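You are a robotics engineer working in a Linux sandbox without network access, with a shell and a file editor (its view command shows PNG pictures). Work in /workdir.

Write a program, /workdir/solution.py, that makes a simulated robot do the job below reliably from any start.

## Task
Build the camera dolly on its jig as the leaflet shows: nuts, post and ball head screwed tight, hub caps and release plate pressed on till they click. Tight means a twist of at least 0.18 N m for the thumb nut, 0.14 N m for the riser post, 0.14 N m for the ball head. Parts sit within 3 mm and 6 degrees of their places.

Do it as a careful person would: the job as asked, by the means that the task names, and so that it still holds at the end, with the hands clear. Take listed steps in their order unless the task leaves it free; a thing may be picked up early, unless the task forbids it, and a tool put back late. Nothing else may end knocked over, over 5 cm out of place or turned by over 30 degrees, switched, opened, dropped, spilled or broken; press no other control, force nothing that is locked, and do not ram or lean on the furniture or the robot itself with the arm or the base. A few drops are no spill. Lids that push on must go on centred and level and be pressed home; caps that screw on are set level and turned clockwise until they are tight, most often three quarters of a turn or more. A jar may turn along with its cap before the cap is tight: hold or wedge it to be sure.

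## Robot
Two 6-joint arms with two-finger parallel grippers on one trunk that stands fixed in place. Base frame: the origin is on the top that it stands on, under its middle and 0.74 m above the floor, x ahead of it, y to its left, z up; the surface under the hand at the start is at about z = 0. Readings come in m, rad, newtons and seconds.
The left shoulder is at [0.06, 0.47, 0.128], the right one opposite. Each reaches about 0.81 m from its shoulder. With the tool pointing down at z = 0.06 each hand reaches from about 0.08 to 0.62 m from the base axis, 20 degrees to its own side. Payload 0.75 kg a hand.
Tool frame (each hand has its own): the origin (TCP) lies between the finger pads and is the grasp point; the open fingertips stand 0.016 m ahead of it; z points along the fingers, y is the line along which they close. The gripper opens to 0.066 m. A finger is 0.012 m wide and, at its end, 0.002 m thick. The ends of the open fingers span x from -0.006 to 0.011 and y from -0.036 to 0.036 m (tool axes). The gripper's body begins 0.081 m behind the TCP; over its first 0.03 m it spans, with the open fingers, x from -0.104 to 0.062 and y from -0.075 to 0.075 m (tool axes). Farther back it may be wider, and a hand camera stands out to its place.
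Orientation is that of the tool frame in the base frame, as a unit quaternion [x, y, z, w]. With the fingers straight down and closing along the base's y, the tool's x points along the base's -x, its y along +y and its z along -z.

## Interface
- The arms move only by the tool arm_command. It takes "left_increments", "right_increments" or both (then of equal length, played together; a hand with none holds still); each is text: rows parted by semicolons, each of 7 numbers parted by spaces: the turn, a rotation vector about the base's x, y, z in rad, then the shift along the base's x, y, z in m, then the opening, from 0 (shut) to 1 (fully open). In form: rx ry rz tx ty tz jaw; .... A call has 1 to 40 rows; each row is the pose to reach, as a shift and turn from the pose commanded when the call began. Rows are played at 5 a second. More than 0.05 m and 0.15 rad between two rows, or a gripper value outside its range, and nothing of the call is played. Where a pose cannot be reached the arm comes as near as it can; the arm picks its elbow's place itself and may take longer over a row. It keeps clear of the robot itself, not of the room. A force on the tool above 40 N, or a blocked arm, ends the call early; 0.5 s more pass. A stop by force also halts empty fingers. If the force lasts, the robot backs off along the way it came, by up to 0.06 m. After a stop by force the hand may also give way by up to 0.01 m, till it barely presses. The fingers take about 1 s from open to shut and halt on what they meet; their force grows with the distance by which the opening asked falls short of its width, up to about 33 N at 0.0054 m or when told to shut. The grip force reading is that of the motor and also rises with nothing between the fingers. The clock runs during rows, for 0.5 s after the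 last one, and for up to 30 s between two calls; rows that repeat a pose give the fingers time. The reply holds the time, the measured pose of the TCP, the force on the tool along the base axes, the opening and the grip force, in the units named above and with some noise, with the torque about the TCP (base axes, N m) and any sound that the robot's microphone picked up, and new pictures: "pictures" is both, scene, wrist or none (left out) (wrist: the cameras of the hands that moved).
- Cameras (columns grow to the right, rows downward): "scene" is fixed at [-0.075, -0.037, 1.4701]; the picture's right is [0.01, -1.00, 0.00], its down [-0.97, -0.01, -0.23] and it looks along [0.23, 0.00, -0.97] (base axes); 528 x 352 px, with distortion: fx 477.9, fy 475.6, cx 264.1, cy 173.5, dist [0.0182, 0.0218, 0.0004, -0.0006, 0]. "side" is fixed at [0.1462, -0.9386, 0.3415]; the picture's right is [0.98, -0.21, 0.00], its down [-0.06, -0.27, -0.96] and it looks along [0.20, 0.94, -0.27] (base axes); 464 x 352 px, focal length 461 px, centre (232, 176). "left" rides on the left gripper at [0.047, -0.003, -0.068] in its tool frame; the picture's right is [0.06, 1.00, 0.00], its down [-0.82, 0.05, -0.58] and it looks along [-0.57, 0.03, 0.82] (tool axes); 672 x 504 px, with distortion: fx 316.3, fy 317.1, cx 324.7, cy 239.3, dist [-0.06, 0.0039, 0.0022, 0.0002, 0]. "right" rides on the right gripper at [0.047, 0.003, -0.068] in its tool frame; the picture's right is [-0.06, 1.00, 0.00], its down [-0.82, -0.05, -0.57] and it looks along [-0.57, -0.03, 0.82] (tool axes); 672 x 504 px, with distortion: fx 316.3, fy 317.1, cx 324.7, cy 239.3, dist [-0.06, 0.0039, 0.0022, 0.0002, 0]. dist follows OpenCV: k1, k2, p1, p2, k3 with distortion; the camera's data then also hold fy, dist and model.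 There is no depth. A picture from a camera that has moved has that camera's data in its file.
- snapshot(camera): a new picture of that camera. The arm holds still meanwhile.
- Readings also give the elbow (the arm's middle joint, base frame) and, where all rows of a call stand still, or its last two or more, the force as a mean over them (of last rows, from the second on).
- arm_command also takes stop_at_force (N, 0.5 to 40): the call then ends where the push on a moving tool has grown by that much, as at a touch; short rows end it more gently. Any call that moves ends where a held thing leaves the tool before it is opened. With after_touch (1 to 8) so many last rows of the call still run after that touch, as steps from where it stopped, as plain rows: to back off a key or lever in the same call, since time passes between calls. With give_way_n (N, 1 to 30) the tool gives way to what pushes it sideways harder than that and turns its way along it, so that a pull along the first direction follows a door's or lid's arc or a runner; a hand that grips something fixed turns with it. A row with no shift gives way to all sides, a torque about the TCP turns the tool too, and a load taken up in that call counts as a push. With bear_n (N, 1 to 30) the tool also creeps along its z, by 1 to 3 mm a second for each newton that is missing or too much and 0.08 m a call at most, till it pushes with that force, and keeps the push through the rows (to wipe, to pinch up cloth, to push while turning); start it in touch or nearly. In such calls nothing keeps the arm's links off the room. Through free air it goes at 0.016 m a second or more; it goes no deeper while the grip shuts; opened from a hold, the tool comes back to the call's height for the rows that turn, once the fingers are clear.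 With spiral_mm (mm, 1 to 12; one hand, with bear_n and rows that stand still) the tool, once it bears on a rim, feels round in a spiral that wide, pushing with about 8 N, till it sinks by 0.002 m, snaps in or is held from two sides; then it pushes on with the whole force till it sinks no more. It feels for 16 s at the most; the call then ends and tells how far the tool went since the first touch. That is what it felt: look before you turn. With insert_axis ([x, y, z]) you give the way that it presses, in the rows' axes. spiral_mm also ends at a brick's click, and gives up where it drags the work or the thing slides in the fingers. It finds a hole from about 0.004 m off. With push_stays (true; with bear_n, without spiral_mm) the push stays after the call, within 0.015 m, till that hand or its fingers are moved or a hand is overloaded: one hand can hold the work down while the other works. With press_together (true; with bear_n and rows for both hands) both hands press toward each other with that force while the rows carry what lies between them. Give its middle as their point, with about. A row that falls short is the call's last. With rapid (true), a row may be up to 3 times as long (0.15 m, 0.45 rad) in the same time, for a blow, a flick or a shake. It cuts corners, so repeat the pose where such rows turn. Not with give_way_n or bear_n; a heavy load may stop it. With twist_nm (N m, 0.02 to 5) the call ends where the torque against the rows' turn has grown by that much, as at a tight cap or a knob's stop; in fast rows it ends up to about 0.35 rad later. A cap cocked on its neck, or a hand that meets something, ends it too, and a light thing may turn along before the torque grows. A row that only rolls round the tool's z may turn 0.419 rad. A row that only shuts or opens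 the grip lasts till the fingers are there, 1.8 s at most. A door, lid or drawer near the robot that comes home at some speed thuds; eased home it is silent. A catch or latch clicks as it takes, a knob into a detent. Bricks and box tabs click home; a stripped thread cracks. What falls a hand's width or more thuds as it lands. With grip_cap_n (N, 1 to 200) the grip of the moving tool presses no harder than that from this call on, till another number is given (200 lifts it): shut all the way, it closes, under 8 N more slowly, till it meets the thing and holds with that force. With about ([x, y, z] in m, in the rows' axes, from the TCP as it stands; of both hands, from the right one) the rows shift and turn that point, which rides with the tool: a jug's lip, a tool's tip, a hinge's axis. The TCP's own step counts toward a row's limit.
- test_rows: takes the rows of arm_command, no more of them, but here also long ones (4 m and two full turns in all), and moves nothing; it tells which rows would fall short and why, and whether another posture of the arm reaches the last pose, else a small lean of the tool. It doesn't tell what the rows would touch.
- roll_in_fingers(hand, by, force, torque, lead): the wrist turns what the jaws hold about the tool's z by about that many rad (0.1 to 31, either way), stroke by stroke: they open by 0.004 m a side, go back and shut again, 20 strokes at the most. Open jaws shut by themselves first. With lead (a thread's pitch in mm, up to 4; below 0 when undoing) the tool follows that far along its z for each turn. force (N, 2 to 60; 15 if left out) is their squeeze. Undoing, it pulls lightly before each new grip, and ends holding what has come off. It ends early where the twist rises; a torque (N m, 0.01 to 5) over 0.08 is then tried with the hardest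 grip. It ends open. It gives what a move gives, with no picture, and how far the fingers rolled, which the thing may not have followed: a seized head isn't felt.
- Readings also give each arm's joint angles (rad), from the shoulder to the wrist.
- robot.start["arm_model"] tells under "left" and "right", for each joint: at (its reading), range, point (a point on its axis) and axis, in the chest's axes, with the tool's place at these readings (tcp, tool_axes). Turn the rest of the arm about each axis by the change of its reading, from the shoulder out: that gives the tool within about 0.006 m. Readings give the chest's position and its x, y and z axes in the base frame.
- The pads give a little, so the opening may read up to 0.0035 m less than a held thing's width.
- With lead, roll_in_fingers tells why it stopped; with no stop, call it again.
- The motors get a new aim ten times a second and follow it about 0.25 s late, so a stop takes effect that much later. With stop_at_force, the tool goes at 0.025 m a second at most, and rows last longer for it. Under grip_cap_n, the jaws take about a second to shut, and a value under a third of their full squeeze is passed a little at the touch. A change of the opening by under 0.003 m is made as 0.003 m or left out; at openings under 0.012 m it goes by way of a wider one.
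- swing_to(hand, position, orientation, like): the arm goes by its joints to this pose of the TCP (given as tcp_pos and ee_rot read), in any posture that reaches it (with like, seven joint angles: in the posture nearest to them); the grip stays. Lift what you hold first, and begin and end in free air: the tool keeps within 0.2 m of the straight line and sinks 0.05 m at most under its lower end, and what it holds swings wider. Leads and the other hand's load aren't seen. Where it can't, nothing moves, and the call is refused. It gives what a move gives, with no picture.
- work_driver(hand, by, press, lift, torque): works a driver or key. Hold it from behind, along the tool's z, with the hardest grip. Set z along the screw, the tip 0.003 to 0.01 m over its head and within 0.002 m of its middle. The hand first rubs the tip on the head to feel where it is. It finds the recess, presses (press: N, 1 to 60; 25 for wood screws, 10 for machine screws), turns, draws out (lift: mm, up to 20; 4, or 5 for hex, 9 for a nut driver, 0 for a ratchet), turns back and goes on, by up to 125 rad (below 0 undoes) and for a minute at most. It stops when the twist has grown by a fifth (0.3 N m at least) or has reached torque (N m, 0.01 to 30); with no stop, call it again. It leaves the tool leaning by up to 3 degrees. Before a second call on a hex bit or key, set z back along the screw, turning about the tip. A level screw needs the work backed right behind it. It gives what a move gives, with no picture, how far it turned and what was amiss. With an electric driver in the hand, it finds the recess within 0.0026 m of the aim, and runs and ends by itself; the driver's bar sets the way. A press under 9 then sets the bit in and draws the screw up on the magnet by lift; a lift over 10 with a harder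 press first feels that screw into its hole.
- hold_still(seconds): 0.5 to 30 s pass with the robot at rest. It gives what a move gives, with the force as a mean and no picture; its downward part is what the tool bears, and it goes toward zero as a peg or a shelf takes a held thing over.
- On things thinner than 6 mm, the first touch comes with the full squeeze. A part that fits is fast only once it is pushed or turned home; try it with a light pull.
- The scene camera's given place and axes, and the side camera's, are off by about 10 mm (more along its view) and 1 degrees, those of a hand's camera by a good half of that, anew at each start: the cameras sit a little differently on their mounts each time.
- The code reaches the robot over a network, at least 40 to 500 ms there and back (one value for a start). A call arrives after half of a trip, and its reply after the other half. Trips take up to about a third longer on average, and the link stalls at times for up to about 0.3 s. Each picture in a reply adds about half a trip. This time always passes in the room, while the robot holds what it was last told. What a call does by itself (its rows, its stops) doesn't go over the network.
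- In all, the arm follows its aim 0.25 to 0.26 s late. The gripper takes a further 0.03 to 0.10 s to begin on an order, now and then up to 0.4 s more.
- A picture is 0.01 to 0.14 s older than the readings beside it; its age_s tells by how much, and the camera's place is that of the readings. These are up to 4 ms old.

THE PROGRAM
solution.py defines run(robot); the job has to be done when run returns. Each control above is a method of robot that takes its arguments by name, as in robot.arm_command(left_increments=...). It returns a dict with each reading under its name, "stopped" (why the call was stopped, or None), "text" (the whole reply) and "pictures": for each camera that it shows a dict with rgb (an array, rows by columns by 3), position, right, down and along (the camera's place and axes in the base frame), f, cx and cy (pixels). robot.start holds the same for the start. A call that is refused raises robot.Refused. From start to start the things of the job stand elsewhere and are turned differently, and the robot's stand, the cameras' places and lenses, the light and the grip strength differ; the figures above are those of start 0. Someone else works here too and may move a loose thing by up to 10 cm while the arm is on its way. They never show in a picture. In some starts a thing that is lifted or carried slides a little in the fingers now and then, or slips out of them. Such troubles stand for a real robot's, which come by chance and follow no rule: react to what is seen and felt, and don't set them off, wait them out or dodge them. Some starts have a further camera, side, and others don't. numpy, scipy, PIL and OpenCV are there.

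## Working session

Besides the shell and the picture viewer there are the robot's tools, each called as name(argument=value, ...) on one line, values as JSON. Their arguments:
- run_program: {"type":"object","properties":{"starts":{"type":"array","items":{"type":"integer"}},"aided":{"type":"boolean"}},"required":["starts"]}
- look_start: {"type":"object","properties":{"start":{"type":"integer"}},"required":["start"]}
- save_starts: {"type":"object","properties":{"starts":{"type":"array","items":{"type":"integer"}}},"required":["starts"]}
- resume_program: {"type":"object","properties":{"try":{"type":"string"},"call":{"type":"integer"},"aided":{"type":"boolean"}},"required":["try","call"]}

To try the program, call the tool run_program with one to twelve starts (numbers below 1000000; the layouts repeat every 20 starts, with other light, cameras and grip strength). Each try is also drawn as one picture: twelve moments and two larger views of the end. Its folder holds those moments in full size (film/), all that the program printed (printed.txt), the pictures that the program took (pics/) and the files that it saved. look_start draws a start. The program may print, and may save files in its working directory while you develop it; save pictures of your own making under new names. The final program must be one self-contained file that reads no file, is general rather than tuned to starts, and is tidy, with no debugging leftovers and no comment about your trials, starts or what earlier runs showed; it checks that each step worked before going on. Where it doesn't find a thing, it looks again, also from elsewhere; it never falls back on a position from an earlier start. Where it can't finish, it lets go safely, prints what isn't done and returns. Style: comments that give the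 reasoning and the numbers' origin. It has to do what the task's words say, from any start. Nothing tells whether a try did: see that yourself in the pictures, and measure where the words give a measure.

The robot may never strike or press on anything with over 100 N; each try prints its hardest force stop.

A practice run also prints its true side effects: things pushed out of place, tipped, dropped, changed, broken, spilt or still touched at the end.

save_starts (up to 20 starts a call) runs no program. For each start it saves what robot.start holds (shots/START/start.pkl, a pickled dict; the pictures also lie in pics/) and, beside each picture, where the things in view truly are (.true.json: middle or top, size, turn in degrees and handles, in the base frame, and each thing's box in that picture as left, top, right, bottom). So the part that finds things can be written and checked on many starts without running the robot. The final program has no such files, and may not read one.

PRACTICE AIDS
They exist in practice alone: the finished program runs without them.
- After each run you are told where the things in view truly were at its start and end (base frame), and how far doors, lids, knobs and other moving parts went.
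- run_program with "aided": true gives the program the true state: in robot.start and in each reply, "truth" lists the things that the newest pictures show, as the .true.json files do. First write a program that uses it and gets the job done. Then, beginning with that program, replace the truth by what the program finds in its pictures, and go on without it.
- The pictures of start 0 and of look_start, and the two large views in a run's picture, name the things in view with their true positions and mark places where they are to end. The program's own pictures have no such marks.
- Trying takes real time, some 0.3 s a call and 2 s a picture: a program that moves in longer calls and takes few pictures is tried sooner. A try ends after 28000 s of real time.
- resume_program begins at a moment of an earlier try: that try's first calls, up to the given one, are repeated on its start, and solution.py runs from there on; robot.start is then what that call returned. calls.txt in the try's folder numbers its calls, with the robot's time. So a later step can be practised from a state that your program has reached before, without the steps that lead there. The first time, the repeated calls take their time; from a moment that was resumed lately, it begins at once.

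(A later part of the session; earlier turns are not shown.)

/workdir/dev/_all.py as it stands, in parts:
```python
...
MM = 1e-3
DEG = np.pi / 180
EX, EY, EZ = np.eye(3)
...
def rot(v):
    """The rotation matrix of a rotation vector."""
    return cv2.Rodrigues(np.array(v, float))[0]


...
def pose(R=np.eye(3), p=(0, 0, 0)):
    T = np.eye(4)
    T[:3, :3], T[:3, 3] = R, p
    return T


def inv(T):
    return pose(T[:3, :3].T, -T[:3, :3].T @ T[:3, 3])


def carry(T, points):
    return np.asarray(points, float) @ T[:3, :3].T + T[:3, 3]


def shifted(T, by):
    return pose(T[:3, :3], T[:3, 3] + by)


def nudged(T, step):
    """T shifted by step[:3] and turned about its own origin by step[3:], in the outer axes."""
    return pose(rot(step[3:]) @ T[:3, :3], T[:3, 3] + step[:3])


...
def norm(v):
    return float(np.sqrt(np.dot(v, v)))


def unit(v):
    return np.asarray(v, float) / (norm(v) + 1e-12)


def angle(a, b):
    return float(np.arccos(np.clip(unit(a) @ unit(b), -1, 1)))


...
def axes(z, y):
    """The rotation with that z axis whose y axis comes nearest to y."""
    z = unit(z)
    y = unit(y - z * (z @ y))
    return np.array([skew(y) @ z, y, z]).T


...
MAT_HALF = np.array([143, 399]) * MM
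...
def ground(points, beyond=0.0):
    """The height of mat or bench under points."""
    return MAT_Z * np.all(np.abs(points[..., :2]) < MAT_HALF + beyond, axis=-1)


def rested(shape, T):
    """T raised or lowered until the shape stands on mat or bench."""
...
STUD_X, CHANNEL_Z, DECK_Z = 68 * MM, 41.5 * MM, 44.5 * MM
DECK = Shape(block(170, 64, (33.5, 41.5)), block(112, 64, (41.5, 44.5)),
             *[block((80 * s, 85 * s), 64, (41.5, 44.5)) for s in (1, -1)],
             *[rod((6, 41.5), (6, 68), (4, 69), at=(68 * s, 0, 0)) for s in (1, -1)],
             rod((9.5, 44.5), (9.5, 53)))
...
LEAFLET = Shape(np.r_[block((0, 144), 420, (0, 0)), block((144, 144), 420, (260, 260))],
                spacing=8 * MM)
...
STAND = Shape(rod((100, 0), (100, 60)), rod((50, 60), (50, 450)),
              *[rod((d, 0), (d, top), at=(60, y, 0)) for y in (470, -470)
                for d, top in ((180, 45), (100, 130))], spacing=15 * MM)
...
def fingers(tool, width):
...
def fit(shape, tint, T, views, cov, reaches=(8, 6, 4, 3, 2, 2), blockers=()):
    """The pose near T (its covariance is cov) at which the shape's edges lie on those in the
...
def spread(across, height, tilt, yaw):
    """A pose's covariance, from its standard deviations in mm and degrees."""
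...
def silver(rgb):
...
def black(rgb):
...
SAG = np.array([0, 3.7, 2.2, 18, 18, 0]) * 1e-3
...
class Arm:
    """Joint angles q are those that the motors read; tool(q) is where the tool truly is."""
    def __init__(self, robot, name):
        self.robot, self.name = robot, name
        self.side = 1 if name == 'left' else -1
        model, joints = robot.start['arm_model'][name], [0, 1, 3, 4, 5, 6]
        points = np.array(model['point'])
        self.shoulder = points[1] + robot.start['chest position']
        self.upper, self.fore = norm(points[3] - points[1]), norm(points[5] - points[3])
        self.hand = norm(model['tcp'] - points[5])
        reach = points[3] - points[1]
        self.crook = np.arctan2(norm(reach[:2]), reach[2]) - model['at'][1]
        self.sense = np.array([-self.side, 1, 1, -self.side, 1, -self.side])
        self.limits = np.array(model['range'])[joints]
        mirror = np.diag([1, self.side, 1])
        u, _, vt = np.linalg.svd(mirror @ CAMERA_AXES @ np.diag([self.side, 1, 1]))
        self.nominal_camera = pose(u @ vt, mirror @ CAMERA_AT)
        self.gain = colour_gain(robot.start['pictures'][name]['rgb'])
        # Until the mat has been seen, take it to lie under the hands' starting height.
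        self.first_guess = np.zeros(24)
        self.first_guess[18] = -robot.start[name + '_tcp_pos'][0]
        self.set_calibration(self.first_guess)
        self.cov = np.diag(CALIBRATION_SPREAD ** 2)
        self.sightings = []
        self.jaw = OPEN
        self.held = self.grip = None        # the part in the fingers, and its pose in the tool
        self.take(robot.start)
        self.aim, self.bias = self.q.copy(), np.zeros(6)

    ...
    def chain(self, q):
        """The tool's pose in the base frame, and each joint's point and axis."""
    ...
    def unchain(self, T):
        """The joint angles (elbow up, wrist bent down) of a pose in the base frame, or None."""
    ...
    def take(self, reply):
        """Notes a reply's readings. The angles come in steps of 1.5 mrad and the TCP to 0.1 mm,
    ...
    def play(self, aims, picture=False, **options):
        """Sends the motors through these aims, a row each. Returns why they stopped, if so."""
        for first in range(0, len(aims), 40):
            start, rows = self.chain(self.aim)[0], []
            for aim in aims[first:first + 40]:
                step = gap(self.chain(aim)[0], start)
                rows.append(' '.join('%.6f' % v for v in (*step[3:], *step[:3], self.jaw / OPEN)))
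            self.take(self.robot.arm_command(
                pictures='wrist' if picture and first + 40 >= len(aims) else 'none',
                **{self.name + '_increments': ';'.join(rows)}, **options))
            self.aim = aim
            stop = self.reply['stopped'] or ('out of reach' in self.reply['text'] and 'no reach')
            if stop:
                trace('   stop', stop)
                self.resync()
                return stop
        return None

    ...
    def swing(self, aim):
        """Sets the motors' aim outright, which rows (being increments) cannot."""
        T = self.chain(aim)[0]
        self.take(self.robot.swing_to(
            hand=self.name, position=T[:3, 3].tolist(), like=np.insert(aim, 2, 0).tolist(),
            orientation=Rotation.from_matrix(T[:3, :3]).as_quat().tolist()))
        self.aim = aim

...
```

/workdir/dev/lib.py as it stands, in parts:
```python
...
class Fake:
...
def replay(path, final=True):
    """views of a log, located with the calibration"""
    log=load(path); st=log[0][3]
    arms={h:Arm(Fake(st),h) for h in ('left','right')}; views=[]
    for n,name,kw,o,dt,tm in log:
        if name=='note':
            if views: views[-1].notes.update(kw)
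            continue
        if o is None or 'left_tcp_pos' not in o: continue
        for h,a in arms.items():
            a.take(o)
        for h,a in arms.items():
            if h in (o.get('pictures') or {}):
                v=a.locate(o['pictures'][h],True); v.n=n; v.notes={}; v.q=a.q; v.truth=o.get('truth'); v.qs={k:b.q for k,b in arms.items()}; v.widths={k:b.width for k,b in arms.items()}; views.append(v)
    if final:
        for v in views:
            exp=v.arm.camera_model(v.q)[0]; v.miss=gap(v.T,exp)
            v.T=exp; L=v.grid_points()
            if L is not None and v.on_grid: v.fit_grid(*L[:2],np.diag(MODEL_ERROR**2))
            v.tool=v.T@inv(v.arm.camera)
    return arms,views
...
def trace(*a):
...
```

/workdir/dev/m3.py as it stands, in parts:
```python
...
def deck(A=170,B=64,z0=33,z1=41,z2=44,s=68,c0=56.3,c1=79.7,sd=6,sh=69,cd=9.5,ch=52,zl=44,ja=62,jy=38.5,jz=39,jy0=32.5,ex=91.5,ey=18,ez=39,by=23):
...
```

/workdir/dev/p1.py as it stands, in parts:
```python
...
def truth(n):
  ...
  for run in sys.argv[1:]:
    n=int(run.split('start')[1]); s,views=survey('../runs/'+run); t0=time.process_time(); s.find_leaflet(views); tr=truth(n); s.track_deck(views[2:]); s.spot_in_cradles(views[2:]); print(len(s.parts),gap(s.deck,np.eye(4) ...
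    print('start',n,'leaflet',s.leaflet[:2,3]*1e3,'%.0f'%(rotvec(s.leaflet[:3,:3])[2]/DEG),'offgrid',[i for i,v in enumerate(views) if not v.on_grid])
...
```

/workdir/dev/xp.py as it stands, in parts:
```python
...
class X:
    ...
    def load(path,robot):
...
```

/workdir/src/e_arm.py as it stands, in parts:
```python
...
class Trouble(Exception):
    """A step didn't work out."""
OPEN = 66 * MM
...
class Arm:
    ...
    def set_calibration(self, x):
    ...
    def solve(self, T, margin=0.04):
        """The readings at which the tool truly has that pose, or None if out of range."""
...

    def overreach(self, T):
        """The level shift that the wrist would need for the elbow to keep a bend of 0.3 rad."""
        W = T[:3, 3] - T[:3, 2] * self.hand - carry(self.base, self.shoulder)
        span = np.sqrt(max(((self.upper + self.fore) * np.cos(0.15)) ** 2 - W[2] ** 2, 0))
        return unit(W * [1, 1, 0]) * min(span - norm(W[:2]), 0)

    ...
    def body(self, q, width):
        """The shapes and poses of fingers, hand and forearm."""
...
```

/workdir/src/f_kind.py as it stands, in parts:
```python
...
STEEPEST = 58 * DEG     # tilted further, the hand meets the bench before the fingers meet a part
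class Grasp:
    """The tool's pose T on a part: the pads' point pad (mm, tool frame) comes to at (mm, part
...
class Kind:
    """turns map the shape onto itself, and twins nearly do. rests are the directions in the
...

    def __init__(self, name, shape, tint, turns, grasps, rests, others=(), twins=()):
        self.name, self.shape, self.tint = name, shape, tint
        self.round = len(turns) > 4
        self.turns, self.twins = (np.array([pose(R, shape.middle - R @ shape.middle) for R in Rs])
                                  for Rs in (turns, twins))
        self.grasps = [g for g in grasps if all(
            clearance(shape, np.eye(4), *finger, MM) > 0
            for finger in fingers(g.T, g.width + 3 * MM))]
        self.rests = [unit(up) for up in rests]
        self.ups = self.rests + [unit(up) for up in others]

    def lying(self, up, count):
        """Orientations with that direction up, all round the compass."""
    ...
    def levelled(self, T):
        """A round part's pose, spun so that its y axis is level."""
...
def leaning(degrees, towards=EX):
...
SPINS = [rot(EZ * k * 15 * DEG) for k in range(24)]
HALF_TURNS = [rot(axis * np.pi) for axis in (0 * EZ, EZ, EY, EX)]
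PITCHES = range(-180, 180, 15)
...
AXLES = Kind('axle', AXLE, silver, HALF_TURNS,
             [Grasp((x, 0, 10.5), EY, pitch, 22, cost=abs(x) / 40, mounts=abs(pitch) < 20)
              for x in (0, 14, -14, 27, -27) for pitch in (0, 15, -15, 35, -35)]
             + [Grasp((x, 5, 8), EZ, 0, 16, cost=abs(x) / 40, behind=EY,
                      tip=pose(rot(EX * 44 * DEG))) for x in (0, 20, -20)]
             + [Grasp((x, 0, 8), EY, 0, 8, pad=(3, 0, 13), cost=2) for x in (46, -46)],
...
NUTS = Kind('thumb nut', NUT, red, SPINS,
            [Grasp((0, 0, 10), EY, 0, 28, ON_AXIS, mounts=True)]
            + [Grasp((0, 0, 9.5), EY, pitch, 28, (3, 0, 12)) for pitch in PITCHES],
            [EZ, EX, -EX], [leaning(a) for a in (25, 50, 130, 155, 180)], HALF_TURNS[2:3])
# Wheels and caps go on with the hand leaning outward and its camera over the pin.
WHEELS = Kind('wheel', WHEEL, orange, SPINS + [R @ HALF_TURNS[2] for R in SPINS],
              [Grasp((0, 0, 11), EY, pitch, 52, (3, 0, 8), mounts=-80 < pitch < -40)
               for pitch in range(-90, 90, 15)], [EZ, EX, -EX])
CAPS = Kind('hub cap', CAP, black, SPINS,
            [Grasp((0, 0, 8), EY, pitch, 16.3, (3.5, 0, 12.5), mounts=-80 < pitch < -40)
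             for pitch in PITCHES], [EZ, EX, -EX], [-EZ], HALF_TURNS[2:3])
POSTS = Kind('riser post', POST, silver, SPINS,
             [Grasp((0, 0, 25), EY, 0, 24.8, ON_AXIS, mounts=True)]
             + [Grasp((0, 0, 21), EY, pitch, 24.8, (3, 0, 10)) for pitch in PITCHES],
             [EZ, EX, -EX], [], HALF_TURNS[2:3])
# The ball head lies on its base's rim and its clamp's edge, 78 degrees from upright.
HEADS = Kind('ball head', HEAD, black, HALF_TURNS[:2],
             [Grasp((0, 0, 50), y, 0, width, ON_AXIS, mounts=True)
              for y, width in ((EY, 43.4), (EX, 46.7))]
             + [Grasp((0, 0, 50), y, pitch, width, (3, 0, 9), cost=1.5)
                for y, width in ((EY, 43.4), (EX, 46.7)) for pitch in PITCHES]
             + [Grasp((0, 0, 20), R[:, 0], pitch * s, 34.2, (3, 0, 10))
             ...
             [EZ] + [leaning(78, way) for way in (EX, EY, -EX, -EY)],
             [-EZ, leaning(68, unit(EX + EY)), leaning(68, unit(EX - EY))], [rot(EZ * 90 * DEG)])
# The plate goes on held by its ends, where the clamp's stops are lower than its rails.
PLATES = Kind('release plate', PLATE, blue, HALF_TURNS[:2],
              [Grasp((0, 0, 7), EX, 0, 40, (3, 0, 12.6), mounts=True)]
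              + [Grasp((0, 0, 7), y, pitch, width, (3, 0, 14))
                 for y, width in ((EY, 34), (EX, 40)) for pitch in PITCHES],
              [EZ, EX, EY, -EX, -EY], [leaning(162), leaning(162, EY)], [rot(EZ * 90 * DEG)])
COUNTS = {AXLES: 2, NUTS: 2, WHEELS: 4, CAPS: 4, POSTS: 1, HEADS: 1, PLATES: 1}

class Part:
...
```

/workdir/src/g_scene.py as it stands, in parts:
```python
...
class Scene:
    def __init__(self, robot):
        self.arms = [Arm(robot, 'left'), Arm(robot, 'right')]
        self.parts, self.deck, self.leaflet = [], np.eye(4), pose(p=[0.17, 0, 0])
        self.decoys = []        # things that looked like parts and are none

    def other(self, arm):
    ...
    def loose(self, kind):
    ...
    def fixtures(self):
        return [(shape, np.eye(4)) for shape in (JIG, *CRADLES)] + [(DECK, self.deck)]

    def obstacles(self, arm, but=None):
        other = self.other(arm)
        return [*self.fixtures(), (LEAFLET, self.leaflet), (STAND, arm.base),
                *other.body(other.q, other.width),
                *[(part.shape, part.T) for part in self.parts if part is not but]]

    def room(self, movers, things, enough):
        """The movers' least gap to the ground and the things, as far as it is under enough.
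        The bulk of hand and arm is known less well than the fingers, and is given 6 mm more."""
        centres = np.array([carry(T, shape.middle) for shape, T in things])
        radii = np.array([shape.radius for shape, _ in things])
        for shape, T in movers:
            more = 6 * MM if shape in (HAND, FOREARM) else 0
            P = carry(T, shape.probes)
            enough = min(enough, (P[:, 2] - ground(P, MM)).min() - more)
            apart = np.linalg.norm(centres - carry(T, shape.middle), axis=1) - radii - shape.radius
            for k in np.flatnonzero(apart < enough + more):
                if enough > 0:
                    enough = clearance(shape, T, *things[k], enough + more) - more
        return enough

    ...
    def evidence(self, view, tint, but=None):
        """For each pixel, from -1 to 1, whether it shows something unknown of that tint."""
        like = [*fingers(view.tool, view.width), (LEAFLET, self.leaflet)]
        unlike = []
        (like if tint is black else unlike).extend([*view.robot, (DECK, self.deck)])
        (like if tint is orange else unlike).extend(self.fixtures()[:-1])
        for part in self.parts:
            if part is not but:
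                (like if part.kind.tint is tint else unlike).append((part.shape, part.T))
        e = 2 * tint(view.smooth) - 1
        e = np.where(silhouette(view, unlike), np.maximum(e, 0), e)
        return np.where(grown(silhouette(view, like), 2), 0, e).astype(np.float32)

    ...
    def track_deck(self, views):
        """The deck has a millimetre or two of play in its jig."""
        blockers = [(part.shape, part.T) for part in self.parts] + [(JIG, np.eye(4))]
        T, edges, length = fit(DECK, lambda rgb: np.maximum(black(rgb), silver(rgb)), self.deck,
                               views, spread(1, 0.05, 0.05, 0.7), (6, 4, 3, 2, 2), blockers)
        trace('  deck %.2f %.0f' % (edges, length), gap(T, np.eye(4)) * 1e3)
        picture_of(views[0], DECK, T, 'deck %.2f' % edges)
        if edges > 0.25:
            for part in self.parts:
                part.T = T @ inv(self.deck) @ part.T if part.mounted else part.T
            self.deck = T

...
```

View /workdir/start0/pics/000_scene.png

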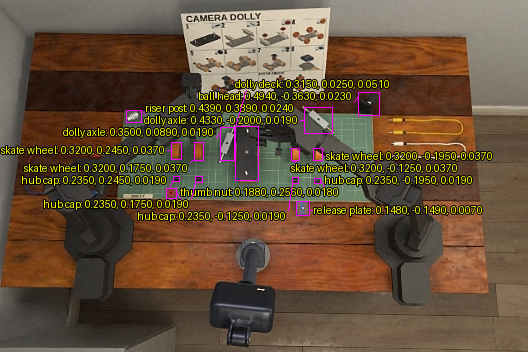

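View /workdir/start0/pics/000_side.png

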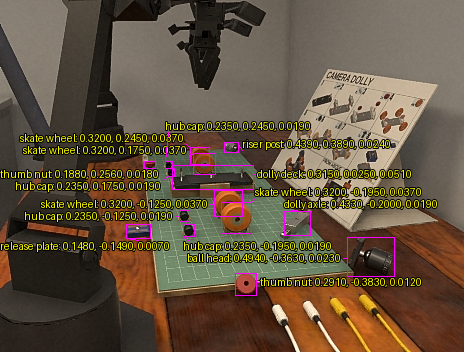

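```bash
cd /workdir/dev; cat > l1.py <<'E'
from p1 import *
for n in range(20):
    tr=truth(n); T={}
    for f in glob.glob(f'/workdir/shots/{n%20}/pics/*.true.json'):
        for t in json.load(open(f))['things']:
            if 'deck' in t['name']: org=t['centre']
    print(n,org[:2],' | '.join('%s %d,%d,%d t%d'%(t['name'][-4:],*np.round(t['centre']*1e3),t['tilt']) for t in sorted(tr,key=lambda t:t['name']) if not any(k in t['name'] for k in ('wheel','cap','deck'))))
E
python l1.py; cat xp.py | head -150
```

```text
0 [0.315, 0.025] head 179,-388,23 t78 | axle 35,64,19 t0 | axle 118,-225,19 t0 | late -167,-174,7 t0 | post 124,364,24 t90 |  nut -127,231,18 t0 |  nut -24,-408,12 t48
1 [0.315, 0.025] head 57,-396,29 t79 | axle 137,148,19 t0 | axle 159,-323,15 t18 | late -172,-103,7 t0 | post -41,279,24 t90 |  nut -130,257,18 t0 |  nut -9,-350,18 t0
2 [0.365, -0.025] head 159,-220,25 t70 | axle 105,119,19 t0 | axle 100,-190,19 t0 | late -115,-82,18 t0 | post 98,365,24 t90 |  nut 28,415,14 t90 |  nut 23,-413,14 t90
3 [0.315, -0.025] head 189,-260,20 t83 | axle 149,259,18 t14 | axle 60,-391,19 t0 | late -74,-273,18 t0 | post -66,350,24 t90 |  nut -41,280,18 t0 |  nut 115,-408,12 t49
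4 [0.315, -0.025] head 172,-268,24 t74 | axle 108,115,19 t0 | axle 100,-190,19 t0 | late -125,-373,18 t0 | post -130,206,24 t90 |  nut -64,350,18 t0 |  nut -23,-283,18 t0
5 [0.315, -0.075] head 168,-257,20 t83 | axle 126,162,19 t0 | axle 76,-261,19 t0 | late -134,-76,18 t0 | post 10,288,24 t90 |  nut -161,148,7 t0 |  nut 157,-397,9 t23
6 [0.315, 0.025] head 131,-341,28 t90 | axle 123,219,19 t0 | axle 72,-261,19 t0 | late -63,-272,18 t0 | post 133,351,24 t90 |  nut 31,366,18 t0 |  nut 41,-338,18 t0
7 [0.315, 0.075] head 155,-342,28 t89 | axle 130,100,19 t0 | axle 100,-190,19 t0 | late -165,-239,13 t15 | post 54,364,24 t90 |  nut -84,260,18 t0 |  nut -26,-377,18 t0
8 [0.315, -0.075] head 79,-338,31 t83 | axle 69,230,19 t0 | axle 182,-247,11 t6 | late -72,-280,18 t0 | post -76,329,24 t90 |  nut 117,343,18 t0 |  nut -15,-327,18 t0
9 [0.365, 0.075] head 126,-350,31 t83 | axle 122,245,19 t0 | axle 75,-264,19 t0 | late -174,-130,7 t0 | post -95,281,24 t90 |  nut 34,352,18 t0 |  nut 32,-384,18 t0
10 [0.315, 0.025] head 131,-375,31 t83 | axle -8,79,19 t0 | axle 108,-285,19 t0 | late -149,-296,17 t26 | post -5,390,24 t90 |  nut 121,392,18 t0 |  nut 27,-433,7 t180
11 [0.315, 0.075] head 87,-219,31 t83 | axle 95,116,19 t0 | axle 182,-348,11 t4 | late -149,-360,17 t27 | post 184,306,13 t90 |  nut -153,210,12 t50 |  nut 31,-316,18 t0
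12 [0.365, 0.025] head 175,-274,20 t83 | axle 113,229,19 t0 | axle 100,-190,19 t0 | late -161,-248,14 t17 | post 1,345,24 t90 |  nut -75,364,18 t0 |  nut 31,-342,18 t0
13 [0.365, -0.025] head 175,-353,20 t83 | axle 70,89,19 t0 | axle 100,-216,19 t0 | late -34,-355,18 t0 | post 140,310,24 t90 |  nut -93,287,18 t0 |  nut -26,-291,18 t0
14 [0.315, 0.025] head 174,-368,20 t83 | axle 162,-73,11 t90 | axle 195,-273,11 t5 | late -60,-292,18 t0 | post -131,137,24 t90 |  nut -7,365,18 t0 |  nut 95,-411,9 t23
15 [0.315, 0.025] head 178,-252,20 t83 | axle 56,61,19 t0 | axle 89,-251,19 t0 | late -103,-336,18 t0 | post -105,331,24 t90 |  nut -142,219,18 t0 |  nut 107,-414,7 t0
16 [0.365, 0.075] head 184,-267,20 t83 | axle 143,35,19 t0 | axle 46,-376,19 t0 | late -138,-178,18 t0 | post 55,309,24 t90 |  nut -124,187,18 t0 |  nut -13,-319,18 t0
17 [0.315, -0.075] head 48,-336,31 t83 | axle 118,227,19 t0 | axle 171,-368,8 t0 | late -148,-188,17 t28 | post 70,347,24 t90 |  nut 154,294,12 t49 |  nut 19,-258,18 t0
18 [0.365, -0.025] head 117,-287,31 t83 | axle 141,218,19 t0 | axle 114,-203,19 t0 | late -62,-267,18 t0 | post -68,297,24 t90 |  nut 35,330,18 t0 |  nut -12,-357,18 t0
19 [0.315, 0.025] head 72,-271,31 t83 | axle 104,-133,19 t0 | axle 184,-255,11 t5 | late -148,-313,18 t26 | post 34,398,23 t91 |  nut -141,247,18 t0 |  nut 114,-414,9 t21
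from lib import *
import os,re
anyt=lambda c: np.ones(c.shape[:-1],np.float32)
class X:
    """experiment state"""
    def __init__(s,robot):
        s.robot=robot; s.arms={h:Arm(robot,h) for h in ('left','right')}; s.k=0
        deck=[t for t in robot.start['truth'] if t['name']=='dolly deck'][0]['centre']; s.org=np.array([deck[0],deck[1],0])
        for a in s.arms.values(): a.view(); a.resync()
        s.L,s.R=s.arms['left'],s.arms['right']; s.G={}
    def save(s,name):
        r=s.robot; s.robot=None; s.n=r.n
        for a in s.arms.values(): a.robot=None
        pickle.dump(s,open(name+'.ck','wb')); s.bind(r); print('== checkpoint',name,'call',r.n-1)
    def bind(s,r):
        s.robot=r
        for a in s.arms.values(): a.robot=r
    @staticmethod
    def load(path,robot):
        s=pickle.load(open(path,'rb')); robot.n=s.n; s.bind(robot); return s
    def say(s,a,tag,T=None,text=False):
        o=a.reply; t=o['text']; extra=[l for l in t.split('\n') if not re.match(r'(left_|right_|t:|chest|truth)',l)]
        print('%s t=%.0f'%(tag,o['t']),'' if T is None else gap(a.tool(),T)*1e3,'F',a.force,'M',np.array(o[a.name+'_moment']),'w %.1f g %.0f'%(a.width*1e3,o[a.name+'_finger_force']),o['stopped'] or '',' | '.join(extra)[:600] if text else '')
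    def truth(s,a,name,near):
        c=[t for t in a.reply.get('truth',[]) if name in t['name']]
        if c:
            t=min(c,key=lambda t:norm(t['centre']-s.org-near)); print('   truth',name,(t['centre']-s.org)*1e3,'yaw',t['yaw'],'tilt',t['tilt'])
    def go(s,a,T,pic=False,z=0.13):
        now=a.tool(); path=[]; last=a.q
        for W in ([shifted(now,EZ*(z-now[2,3]))] if now[2,3]<z-0.01 else [])+([shifted(T,EZ*(z-T[2,3]))] if T[2,3]<z-0.01 else [])+[T]:
            w=a.solve(W)
            if w is None: print('no ik',W[:3,3]); continue
            path+=a.joint_path(last,w); last=w
        r=a.follow(path,pictures='wrist' if pic else 'none')
        if r: print('stopped',r)
        return a.view() if pic else None
    def to(s,a,T,step=0.02,**kw):
        return a.follow(a.line(a.tool(),T,step),**kw)
    def settle(s,a,T,tol=0.5*MM,n=3,pic=False):
        errs=[]
        for k in range(n+1):
            e=gap(a.tool(),T); errs.append('%.1f'%(norm(e[:3])*1e3))
            if norm(e[:3])<tol or k==n: break
            q=a.solve(T); a.play([a.aim_for(q,np.clip((q-a.q)/1.5e-3,-1,1))]*2)
        print('   settle',errs,e*1e3)
    def look(s,a,p,yaw,off,tilt,ztcp):
        R=rot(EZ*yaw*DEG)@rot(-EY*tilt*DEG)@DOWN
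        d=R@np.array([-np.sin(off*DEG),0,np.cos(off*DEG)]); cz=ztcp+(R@a.camera[:3,3])[2]
        c=np.array(p)+d*(cz-p[2])/d[2]
        return s.go(a,pose(R,c-R@a.camera[:3,3]),True)
    def park(s,a): s.go(a,pose(DOWN,[-0.05,a.side*0.3,0.16]))
    def shot(s,v,items,p,label,half=0.06):
        s.k+=1; keep('o%02d'%s.k,overlay(v,items,p,half,400,label=label))
    def refine(s,v,shape,T,label,sig=(3,3,3,5,5,5)):
        T2,sc,n=fit(shape,anyt,T,[v],np.diag(np.r_[np.array(sig[:3])*MM,np.array(sig[3:])*DEG]**2))
        print('   fit',label,gap(T2,T)*1e3,'score %.2f n %.0f'%(sc,n),v.on_grid); s.shot(v,[(shape,T2)],carry(T2,shape.middle),label,max(0.03,shape.radius*1.3)); return T2
    def pick(s,a,shape,T,G,opening,label,back=0.045,grip=200):
        a.jaw=OPEN; W=T@G; v=s.go(a,W@pose(p=-EZ*back),True)
        T=s.refine(v,shape,T,label,(3,3,.3,1,1,5)); W=T@G
        a.jaw=opening; s.to(a,W,0.012); s.settle(a,W)
        a.jaw=0; a.play([a.aim],grip_cap_n=grip); s.say(a,'gripped',W,True); held=inv(a.tool())@T
        s.to(a,shifted(a.tool(),EZ*0.04),pictures='wrist'); v=a.view()
        s.G[a.name]=inv(v.tool)@s.refine(v,shape,v.tool@held,label+' held'); print('   held',s.G[a.name][:3,3]*1e3); s.say(a,'lifted')
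    def base_dir(s,a,d): return (a.chain(a.q)[0][:3,:3]@a.tool()[:3,:3].T@d).tolist()
    def roll(s,a,by,rate=0.41,**kw):
        n=int(abs(by)/rate)+1; e=np.eye(6)[5]*a.sense[5]
        return a.play([a.aim+e*by*k/n for k in range(1,n+1)],**kw)
    def rollpos(s,a): return a.q[5]*a.sense[5]
```

```bash
cd /workdir/dev; cat > k1.py <<'E'
from lib import *
np.set_printoptions(precision=3)
D=[]
for r in ['007','008','009','010','011','012','013']:
    try: log=load(f'../runs/{r}_start0/log.pkl')
    except Exception as e: print(r,e); continue
    st=pickle.load(open('/workdir/shots/0/start.pkl','rb')); A={h:Arm(Fake(st),h) for h in ('left','right')}; C={'left':None,'right':None}; cnt=0
    for n,name,kw,o,dt,tm in log:
        if o is None or 'left_tcp_pos' not in o: continue
        if name=='swing_to': C[kw['hand']]=pose(Rotation.from_quat(kw['orientation']).as_matrix(),kw['position']); hs=[kw['hand']]
        elif name=='arm_command':
            hs=[h for h in A if h+'_increments' in kw]
            for h in hs:
                R=[float(x) for x in kw[h+'_increments'].split(';')[-1].split()]
                if C[h] is not None: C[h]=nudged(C[h],np.r_[R[3:6],R[:3]])
                if o['stopped'] or any(k in kw for k in ('bear_n','give_way_n')): C[h]=None
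        else:
            hs=[]
            if 'hand' in kw: C[kw['hand']]=None
        for h in hs:
            if C[h] is None: continue
            a=A[h]; a.take(o); aim=a.unchain(C[h])
            if aim is None: continue
            T,P,H=a.chain(a.q); J=np.r_[np.cross(H,T[:3,3]-P).T,H.T]
            w=np.r_[o[h+'_contact_force'],o[h+'_moment']]
            D.append((aim-a.q,-J.T@w,a.load(a.q),w,int(r),n)); cnt+=1
    print(r,len(log),cnt)
E,Tq,L,W=[np.array([d[k] for d in D]) for k in range(4)]
for j in range(6):
    X=np.c_[Tq[:,j],L[:,j],np.ones(len(E))]; w=np.ones(len(E))
    for _ in range(8):
        c=np.linalg.lstsq(X*w[:,None],E[:,j]*w,rcond=None)[0]; r=E[:,j]-X@c; w=1/(1+(r/0.003)**2)
    print(j,'K %.1f'%(1/c[0]),c*1e3,'res',np.median(np.abs(r))*1e3,'range',Tq[:,j].min(),Tq[:,j].max())
import matplotlib; matplotlib.use('Agg'); import matplotlib.pyplot as plt
f,ax=plt.subplots(2,3,figsize=(13,7))
for j in range(6): ax.flat[j].scatter(Tq[:,j],E[:,j]+SAG[j]*L[:,j],s=6,c=[d[4] for d in D]); ax.flat[j].grid()
plt.savefig('/workdir/v/a.png',dpi=80)
E
python k1.py
```

```text
007 29 27
008 63 2
009 50 14
010 17 9
011 39 0
012 77 76
013 67 58
0 K 397.2 [2.518 0.000 0.346] res 2.360187914608557 range -1.1185684290168734 2.1166269697779287
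1 K 101.8 [  9.827  -1.539 -10.708] res 9.4815104944141 range -2.90397649541285 2.7799709524638683
2 K 216.4 [ 4.622 -4.280  8.123] res 2.645051304354549 range -3.097539411559384 3.60871136652448
3 K 436.4 [  2.292 -14.375  -0.047] res 2.183873025561593 range -0.3646522764887733 0.652485463900006
4 K -847.3 [-1.180  4.140 -1.865] res 3.564918018858438 range -2.740947134017323 3.3954618654432323
5 K 12.4 [ 80.412 101.695   0.666] res 2.8039147637197246 range -0.4448321415179904 0.07159010025506476Traceback (most recent call last):
  File "/workdir/dev/k1.py", line 34, in <module>
    import matplotlib; matplotlib.use('Agg'); import matplotlib.pyplot as plt
    ^^^^^^^^^^^^^^^^^
ModuleNotFoundError: No module named 'matplotlib'
```

```bash
cd /workdir/src; cat > h_plan.py <<'E'


# ---------------------------------------------------------------------------------------------
# Planning: which hand takes a part how, and where it is set down to be taken anew
# ---------------------------------------------------------------------------------------------

# A way to hold a part where it is. turn is the part's symmetry that the grasp is used with, and
# slack is how far each finger stands off before it closes.
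Way = collections.namedtuple('Way', 'cost arm grasp turn tool slack')
# What it costs to get a part onto its seat from some hold, and where it is set down next, if so.
Onward = collections.namedtuple('Onward', 'cost place')
SET_DOWN_COST = 4
HOVER = 45 * MM
SPOTS = [np.array([x, y * s, 0]) * MM for s in (1, -1) for x, y in [(-118, 55), (0, 105)] + [
    (x, y) for x in (-110, -42, 0, 55, 105) for y in (115, 185, 275, 340) if x or y > 200]]


class Seat:
    """A part's place: its pose on its bearer, and how far out from there the two first meet."""

    def __init__(self, kind, bearer, T, entry):
        self.kind, self.bearer, self.on_bearer, self.entry = kind, bearer, T, entry

    @property
    def T(self):
        return self.bearer.T @ self.on_bearer

    def out(self, by):
        return self.T @ pose(p=EZ * by)

    def offset(self, T):
        """How far a part's pose is off the seat's axis, out along it, and askew."""
        D = inv(self.T) @ T
        if self.kind.reversible and D[2, 2] < 0:
            D = D @ self.kind.turns[-1]
        return norm(D[:2, 3]), D[2, 3], angle(D[:3, 2], EZ)


class Planner(Scene):
    def backed(self, arm, tool, by=HOVER):
        return arm.leaned(shifted(tool, -tool[:3, 2] * by))

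    def strain(self, arm, tool, lean):
        """The tool's pose, leaned if need be, and how awkward it is; None if out of reach."""
        leaned = arm.leaned(tool, lean)
        q = arm.solve(leaned, 0.15)
        if q is None or q[2] < arm.crook + 0.22:
            return None
        margins = np.r_[q - arm.limits[:, 0], arm.limits[:, 1] - q, q[4] - 0.2, q[2] - arm.crook]
        return leaned, (20 * angle(leaned[:3, 2], tool[:3, 2]) + 0.1 * abs(q[5])
                        + 8 * np.sum(np.maximum(0.6 - margins, 0) ** 2))

    def elbow_room(self, arm, grasp, tool, things):
        """The slack that leaves the fingers most room on their way in, and that room."""
        poses = [arm.solve(self.backed(arm, tool, by)) for by in (0, 12 * MM, 27 * MM, HOVER)]
        best = (0, 0)
        for slack in (5 * MM, 3.5 * MM, 2 * MM) if all(q is not None for q in poses) else ():
            room = slack
            for q in poses:
                if room > best[1]:
                    room = self.room(arm.body(q, min(grasp.width + 2 * slack, OPEN)), things,
                                     room, 4 * MM)
            best = max(best, (slack, room), key=lambda b: b[1])
            if room == slack:
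                break
        return best

    def way(self, arm, grasp, part, poses, limit=np.inf, screw=False):
        """The best way to hold a part with a grasp at any of the (turn, pose) given, or None."""
        options, best = [], None
        for turn, T in poses:
            tool = T @ grasp.T
            tilt = np.arccos(np.clip(-tool[2, 2], -1, 1))
            cost = grasp.cost + (tilt / (35 * DEG)) ** 2 + 6 * tool[2, 1] ** 2
            if tilt < STEEPEST and abs(tool[2, 1]) < 0.6 and cost < limit:
                reach = self.strain(arm, tool, (1 if screw else 4) * DEG)
                if reach and screw:     # the first stroke must be long enough to catch the thread
                    roll = arm.roll(arm.solve(reach[0]))
                    reach = (reach[0], reach[1] + 0.5 * (roll + 3)) if roll < 0 else None
                if reach:
                    options.append((cost + reach[1], turn, reach[0]))
        things = self.obstacles(arm, part, other_arm=False) if options else []
        for cost, turn, tool in sorted(options, key=lambda option: option[0]):
            if cost < limit:
                slack, room = self.elbow_room(arm, grasp, tool, things)
                cost += (5 - room / MM) ** 2 / 3
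                if room > 0.3 * MM and cost < limit:
                    best, limit = Way(cost, arm, grasp, turn, tool, slack), cost
        return best

    def way_at(self, arm, grasp, part, T, limit=np.inf, setting_down=False):
        poses = [(turn, T @ turn) for turn in part.kind.turns]
        if setting_down and grasp.tip is not None:
            poses = [(turn, rested(part.shape, T @ grasp.tip)) for turn, T in poses]
        return self.way(arm, grasp, part, poses, limit)

    def way_on(self, arm, grasp, part, seat):
        """A screwed part may go on at any angle."""
        kind = part.kind
        turns = [pose(R) for R in SPINS] if kind.torque else kind.turns
        return self.way(arm, grasp, part, [(turn, seat.T @ turn) for turn in turns],
                        screw=bool(kind.torque)) if grasp.mounts else None

    def places(self, part, rests):
        """Poses on free spots of the mat in which a part can be set down."""
        things = self.obstacles(self.arms[0], part, other_arm=False)
        places = [rested(part.shape, pose(R, spot - R @ part.shape.middle))
                  for spot in SPOTS if all(norm(spot - p) > 0.04 for p in self.taken)
                  for up in rests for R in part.kind.lying(up, 8)]
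        return [part.kind.levelled(T) for T in places
                if np.all(np.abs(carry(T, part.shape.corners)[:, :2]) < MAT_HALF - 5 * MM)
                and self.room([(part.shape, T)], things, 12 * MM, 13 * MM) >= 12 * MM]

    def via_set_down(self, part, onward, rests, holds):
        """What each of the holds costs if the part is set down and then goes on as in onward."""
        places = []
        for T in self.places(part, rests):
            cost = np.inf
            for (arm, grasp), rest in sorted(onward.items(), key=lambda item: item[1].cost):
                way = self.way_at(arm, grasp, part, T, cost - rest.cost)
                cost = way.cost + rest.cost if way else cost
            # The middle of the mat is where a part that falls is least likely to be lost.
            places.append(Onward(cost + SET_DOWN_COST + 2 * norm(T[:2, 3]), T))
        found = {}
        for cost, T in sorted(places, key=lambda place: place.cost):
            for arm, grasp in holds if cost < np.inf else ():
                limit = found[arm, grasp].cost - 0.5 if (arm, grasp) in found else np.inf
                way = self.way_at(arm, grasp, part, T, limit - cost, True)
                if way:
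                    found[arm, grasp] = Onward(cost + way.cost, T)
        return found

    def plan(self, seat, parts, arms):
        """The part to take for a seat, the way to take it, and where to set it down, if at all."""
        kind = seat.kind
        holds = list(itertools.product(self.arms, kind.grasps))
        picks, plans = {}, []
        for part in parts:
            part.T = kind.levelled(part.T)
            ways = [self.way_at(*hold, part, part.T) for hold in holds]
            picks[part] = {(way.arm, way.grasp): way for way in ways if way}
        for set_downs in range(3):
            for part in parts:
                ways = [self.way_on(*hold, part, seat) for hold in holds if hold[0] in arms]
                onward = {(way.arm, way.grasp): Onward(way.cost, None) for way in ways if way}
                if set_downs == 2:
                    onward = self.via_set_down(part, onward, kind.rests[:1], holds)
                if set_downs:
                    onward = self.via_set_down(part, onward, kind.rests if set_downs == 2
                                               else kind.rests[:1], picks[part])
                # A way that has failed before counts for less each time.
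                plans += [(way.cost + onward[hold].cost + 2 * self.failures[hold], set_downs,
                           part, way, onward[hold].place)
                          for hold, way in picks[part].items() if hold in onward]
            best = min(plans, key=lambda plan: plan[0], default=None)
            if best and best[0] < (9, 30, np.inf)[set_downs]:
                trace('plan', kind.name, best[1], '%.1f' % best[0], best[3].arm.name, 'pick %.1f slack %.1f tilt %.0f' % (best[3].cost, best[3].slack * 1e3, angle(best[3].tool[:3, 2], -EZ) / DEG), best[2].middle * 1e3, None if best[4] is None else best[4][:3, 3] * 1e3)
                return best[2:]
        raise Trouble(f'there is no way to take a {kind.name} to its place')
E
python - <<'E'
import re
p='/workdir/src/g_scene.py'; s=open(p).read()
s=s.replace("""        self.parts, self.deck, self.leaflet = [], np.eye(4), pose(p=[0.17, 0, 0])
        self.decoys = []        # things that looked like parts and are none
""","""        self.parts, self.deck, self.leaflet = [], Part(DECKS, np.eye(4)), pose(p=[0.17, 0, 0])
        self.decoys = []        # things that looked like parts and are none
        self.taken = []         # spots of the mat that turned out not to be free
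        self.failures = collections.Counter()       # by (arm, grasp)
""")
s=s.replace("[(DECK, self.deck)]","[(DECK, self.deck.T)]").replace("(DECK, self.deck)])","(DECK, self.deck.T)])")
s=s.replace("""    def obstacles(self, arm, but=None):
        other = self.other(arm)
        return [*self.fixtures(), (LEAFLET, self.leaflet), (STAND, arm.base),
                *other.body(other.q, other.width),
""","""    def obstacles(self, arm, but=None, other_arm=True):
        other = self.other(arm)
        return [*self.fixtures(), (LEAFLET, self.leaflet), (STAND, arm.base),
                *(other.body(other.q, other.width) if other_arm else []),
""")
s=s.replace("""    def room(self, movers, things, enough):
        \"\"\"The movers' least gap to the ground and the things, as far as it is under enough.
        The bulk of hand and arm is known less well than the fingers, and is given 6 mm more.\"\"\"""","""    def room(self, movers, things, enough, skim=0.0):
        \"\"\"The movers' least gap to the things and (with skim added) to the ground, as far as it
        is under enough. The bulk of hand and arm is known less well, and is given 6 mm more.\"\"\"""")
s=s.replace("enough = min(enough, (P[:, 2] - ground(P, MM)).min() - more)","""height = (P[:, 2] - ground(P, 2 * MM)).min() - more
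            enough = min(enough, height + skim * (height > -MM / 2))""")
s=s.replace("""        T, edges, length = fit(DECK, lambda rgb: np.maximum(black(rgb), silver(rgb)), self.deck,
                               views, spread(1, 0.05, 0.05, 0.7), (6, 4, 3, 2, 2), blockers)""","""        T, edges, length = fit(DECK, DECKS.tint, self.deck.T, views, spread(1, 0.05, 0.05, 0.7),
                               (6, 4, 3, 2, 2), blockers)""")
s=s.replace("part.T = T @ inv(self.deck) @ part.T if part.mounted else part.T\n            self.deck = T","part.T = T @ inv(self.deck.T) @ part.T if part.mounted else part.T\n            self.deck.T = T")
open(p,'w').write(s)
p='/workdir/src/f_kind.py'; s=open(p).read()
s=s.replace("""    def __init__(self, name, shape, tint, turns, grasps, rests, others=(), twins=()):
        self.name, self.shape, self.tint = name, shape, tint
        self.round = len(turns) > 4
""","""    def __init__(self, name, shape, tint, turns, grasps, rests, others=(), twins=(), torque=0):
        self.name, self.shape, self.tint, self.torque = name, shape, tint, torque
        self.round, self.reversible = len(turns) > 4, turns[-1][2, 2] < 0
""")
s=s.replace("""[EZ, EX, -EX], [leaning(a) for a in (25, 50, 130, 155, 180)], HALF_TURNS[2:3])""","""[EZ, EX, -EX], [leaning(a) for a in (25, 50, 130, 155, 180)], HALF_TURNS[2:3], 0.18)""")
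s=s.replace("""[EZ, EX, -EX], [], HALF_TURNS[2:3])""","""[EZ, EX, -EX], [], HALF_TURNS[2:3], 0.14)""")
s=s.replace("""leaning(68, unit(EX - EY))], [rot(EZ * 90 * DEG)])""","""leaning(68, unit(EX - EY))], [rot(EZ * 90 * DEG)],
             0.14)""")
s=s.replace("COUNTS = {","DECKS = Kind('deck', DECK, lambda rgb: np.maximum(black(rgb), silver(rgb)), HALF_TURNS[:1], [], [])\nCOUNTS = {")
open(p,'w').write(s)
p='/workdir/src/e_arm.py'; s=open(p).read()
s=s.replace("""    def overreach(self, T):""","""    def roll(self, q):
        \"\"\"The wrist's angle about the tool's z: clockwise, seen from behind the fingers.\"\"\"
        return q[5] * self.sense[5]

    def overreach(self, T):""")
open(p,'w').write(s)
E
cd ../dev; sed -i 's/gap(s.deck,np/gap(s.deck.T,np/' p1.py; cat > q1.py <<'E'
# planner on true layouts
from p1 import *
import lib
K={k.name:k for k in COUNTS}
def scene(n):
    st=pickle.load(open(f'/workdir/shots/{n}/start.pkl','rb')); s=Planner(Fake(st))
    for f in glob.glob(f'/workdir/shots/{n%20}/pics/*.true.json'):
        for t in json.load(open(f))['things']:
            if 'deck' in t['name']: org=np.array(t['centre'])*[1,1,0]
    for a in s.arms:
        x=np.zeros(24); x[18:21]=-org; a.set_calibration(x)
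    s.leaflet=pose(p=[0.205,0,0])
    for t in truth(n):
        k=[k for k in COUNTS if k.name in t['name']]
        if not k: continue
        k=k[0]; yaw,tilt=t['yaw']*DEG,t['tilt']*DEG; c=t['centre']
        if k in (WHEELS,CAPS): R=axes(EY*np.sign(c[1]),EX)
        else:
            best=[]
            for az in np.arange(0,360,10)*DEG:
                R=rot(np.array([np.cos(az),np.sin(az),0])*tilt)@rot(EZ*(yaw if k is not HEADS else az)); T=pose(R,c-R@k.shape.middle)
                best.append((round(abs(rested(k.shape,T)[2,3]-T[2,3])*500)+0.01*abs(np.angle(np.exp(1j*(az-yaw)))),az,R))
            R=min(best)[2]
            if k is AXLES and t['tilt']==90: R=rot(EZ*yaw)@rot(EX*90*DEG)
        s.parts.append(Part(k,rested(k.shape,pose(R,c-R@k.shape.middle))))
    return s
def seats(s):
    d=s.deck; ax=[]
    for x in (1,-1): yield Seat(AXLES,d,pose(rot(EZ*90*DEG),[x*STUD_X,0,CHANNEL_Z]),0.0275),s.arms
    for x in (1,-1): yield Seat(NUTS,d,pose(p=[x*STUD_X,0,0.0575]),0.0115),s.arms
    for k,y in ((WHEELS,35),(CAPS,57.5)):
      for x in (1,-1):
        for a in s.arms: yield Seat(k,d,pose(axes(EY*a.side,EX),[x*STUD_X,y*MM*a.side,0.0495]),0.01),[a]
    yield Seat(POSTS,d,pose(p=[0,0,DECK_Z]),0.0085),s.arms
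    yield Seat(HEADS,d,pose(p=[0,0,DECK_Z+0.036]),0.008),s.arms
    yield Seat(PLATES,d,pose(rot(EZ*np.random.rand()*6),p=[0,0,DECK_Z+0.036+0.0525]),0.004),s.arms
if __name__=='__main__':
  lib.trace=lambda *a: out.append('%s%s/%s%s'%(a[1][-4:],a[2],a[3],a[4][0]))
  for n in map(int,sys.argv[1:]):
    s=scene(n); out=[]; t0=time.process_time()
    for seat,arms in seats(s):
        try:
            parts=s.loose(seat.kind)
            for _ in range(4):
                part,way,place=s.plan(seat,parts,arms); parts=[part]
                if place is None: break
                part.T=place
        except Trouble as e: out.append('FAIL '+seat.kind.name); part=parts[0]
        part.T=seat.T; part.mounted=True
    print(n,'cpu %.0f'%(time.process_time()-t0),*out)
E
(python q1.py 0 1 2 3 4 > /tmp/a.txt 2>&1 &) ; timeout 500 python q1.py 10 14 15 9; cat /tmp/a.txt
```

```text
10 cpu 33 axle0/2.4l axle0/2.2r  nut0/0.7l FAIL thumb nut heel0/1.2l heel0/1.4r heel0/1.0l heel0/1.1r  cap0/5.6l  cap0/5.5r  cap0/5.7l  cap0/5.8r post1/9.5l post0/0.6l head1/11.4r head0/0.6l late0/9.5r
14 cpu 38 axle0/4.3r FAIL axle  nut0/0.7l  nut0/1.7r heel0/1.2l heel0/1.4r heel0/1.0l heel0/1.1r  cap0/5.6l  cap0/5.5r  cap0/5.7l  cap0/5.8r post2/12.8l post1/8.4l post0/0.6l head1/11.3r head0/1.6r late0/2.6r
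15 cpu 30 axle0/4.3r axle1/10.8l axle0/2.2l  nut0/0.7l  nut0/1.0r heel0/1.2l heel0/1.4r heel0/1.0l heel0/1.1r  cap0/5.6l  cap0/5.5r  cap0/5.7l  cap0/5.8r post1/8.3l post0/0.6l head2/15.5r head1/10.8r head0/1.7r late0/9.0r
9 cpu 24 axle0/2.4l axle0/4.3r  nut0/0.6l  nut1/5.0r  nut0/0.7l heel0/1.2l heel0/2.5r heel0/1.1l heel0/1.7r  cap0/5.4l  cap0/5.7r  cap0/5.5l  cap0/5.6r post1/8.3l post0/0.5l head2/15.9r head1/11.1l head0/0.5l late0/9.2l
0 cpu 12 axle0/4.2r axle0/5.1l  nut0/0.7l  nut0/4.1r heel0/1.2l heel0/1.4r heel0/1.0l heel0/1.1r  cap0/5.6l  cap0/5.5r  cap0/5.7l  cap0/5.8r post1/8.7l post0/0.6l head1/11.0r head0/1.7r FAIL release plate
1 cpu 11 axle0/2.5l axle0/3.1r  nut0/0.7l  nut0/0.9r heel0/1.2l heel0/1.4r heel0/1.0l heel0/1.1r  cap0/5.6l  cap0/5.5r  cap0/5.7l  cap0/5.8r post1/8.5l post0/0.6l head1/10.9r head0/0.6l late0/4.1l
2 cpu 33 axle0/3.7r axle0/2.8l  nut1/10.8r  nut0/2.9r  nut1/10.1l  nut0/0.7l heel0/1.5l heel0/1.4r heel0/1.2l heel0/1.0r  cap0/5.5l  cap0/5.4r  cap0/5.5l  cap0/5.5r post2/13.6l post1/9.1r post0/0.6r head1/9.4r head0/0.6r late1/11.1r late0/6.2r
3 cpu 14 axle0/2.5r axle0/2.5l  nut0/3.2r  nut0/0.6l heel0/1.4l heel0/1.2r heel0/1.1l heel0/1.0r  cap0/5.6l  cap0/5.5r  cap0/5.8l  cap0/5.7r post1/9.6l post0/0.8l head1/10.6r head0/0.6r FAIL release plate
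4 cpu 13 axle0/2.5r axle0/2.3l  nut0/1.0r  nut0/0.5l heel0/1.4l heel0/1.2r heel0/1.1l heel0/1.0r  cap0/5.6l  cap0/5.5r  cap0/5.8l  cap0/5.7r post1/9.7r post0/0.6r head1/9.9r head0/0.6r FAIL release plate
```

```bash
cd /workdir/dev; python - <<'E'
p='/workdir/src/f_kind.py'; s=open(p).read()
s=s.replace("""            + [Grasp((0, 0, 9.5), EY, pitch, 28, (3, 0, 12)) for pitch in PITCHES],""","""            + [Grasp((0, 0, 9.5 if abs(pitch) <= 90 else 6.3), EY, pitch, 28, (3, 0, 12))
               for pitch in PITCHES],""")
open(p,'w').write(s)
p='/workdir/src/h_plan.py'; s=open(p).read()
s=s.replace("""    def way(self, arm, grasp, part, poses, limit=np.inf, screw=False):
        \"\"\"The best way to hold a part with a grasp at any of the (turn, pose) given, or None.\"\"\"
        options, best = [], None
""","""    def way(self, arm, grasp, part, poses, limit=np.inf, seat=None):
        \"\"\"The best way to hold a part with a grasp at any of the (turn, pose) given, or None.\"\"\"
        options, best, screw = [], None, seat and part.kind.torque
""")
s=s.replace("""        things = self.obstacles(arm, part, other_arm=False) if options else []
""","""        things = [(shape, T) for shape, T in self.obstacles(arm, part, other_arm=False)
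                  if not seat or shape is not seat.bearer.shape] if options else []
""")
s=s.replace("""        kind = part.kind
        turns = [pose(R) for R in SPINS] if kind.torque else kind.turns
        return self.way(arm, grasp, part, [(turn, seat.T @ turn) for turn in turns],
                        screw=bool(kind.torque)) if grasp.mounts else None""","""        turns = [pose(R) for R in SPINS] if part.kind.torque else part.kind.turns
        return self.way(arm, grasp, part, [(turn, seat.T @ turn) for turn in turns],
                        seat=seat) if grasp.mounts else None""")
open(p,'w').write(s)
E
cat > q2.py <<'E'
from q1 import *
s=scene(14); print([t for t in truth(14) if 'axle' in t['name']])
p=[p for p in s.loose(AXLES) if abs(p.T[2,2])<.5][0]; print(p.T)
for a in s.arms:
  for g in AXLES.grasps:
    w=s.way_at(a,g,p,p.T)
    if w: print(a.name,g.T[:3,3]*1e3,g.tip is not None,w.cost,w.slack)
print(len(AXLES.grasps),[g.tip is not None for g in AXLES.grasps])
T=s.places(p,[EZ]); print(len(T))
for g in AXLES.grasps:
    if g.tip is not None: print([round(w.cost,1) for t in T[:30] for w in [s.way_at(s.arms[1],g,p,t,setting_down=True)] if w])
E
python q2.py; python q1.py 10
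```

```text
[{'name': 'dolly axle', 'centre': array([ 0.16, -0.07,  0.01]), 'size': [0.117, 0.022, 0.016], 'yaw': 97.0, 'tilt': 90, 'foot_top_z': [0.0, 0.022]}, {'name': 'dolly axle', 'centre': array([ 0.20, -0.27,  0.01]), 'size': [0.117, 0.022, 0.016], 'yaw': -9.0, 'tilt': 5, 'foot_top_z': [-0.002, 0.024], 'box': [-40, 220, -17, 259]}]
[[-0.12 -0.00  0.99  0.15]
 [ 0.99 -0.00  0.12 -0.07]
 [ 0.00  1.00  0.00  0.01]
 [ 0.00  0.00  0.00  1.00]]
right [-3.00 16.00  8.00] True 2.6908259641900973 0.005
right [17.00 16.00  8.00] True 1.8705083012689454 0.005
right [-23.00  16.00   8.00] True 1.7431527433247291 0.005
30 [False, False, False, False, False, False, False, False, False, False, False, False, False, False, False, False, False, False, False, False, False, False, False, False, False, True, True, True, False, False]
36
[]
[]
[]
10 cpu 31 axle0/0.3l axle0/0.1r  nut0/0.7l  nut2/17.0r  nut1/8.6l  nut0/0.5l heel0/1.2l heel0/1.4r heel0/1.0l heel0/1.1r  cap0/5.6l  cap0/5.5r  cap0/5.7l  cap0/5.8r post1/9.5l post0/0.6l head1/11.4r head0/0.6l FAIL release plate
```

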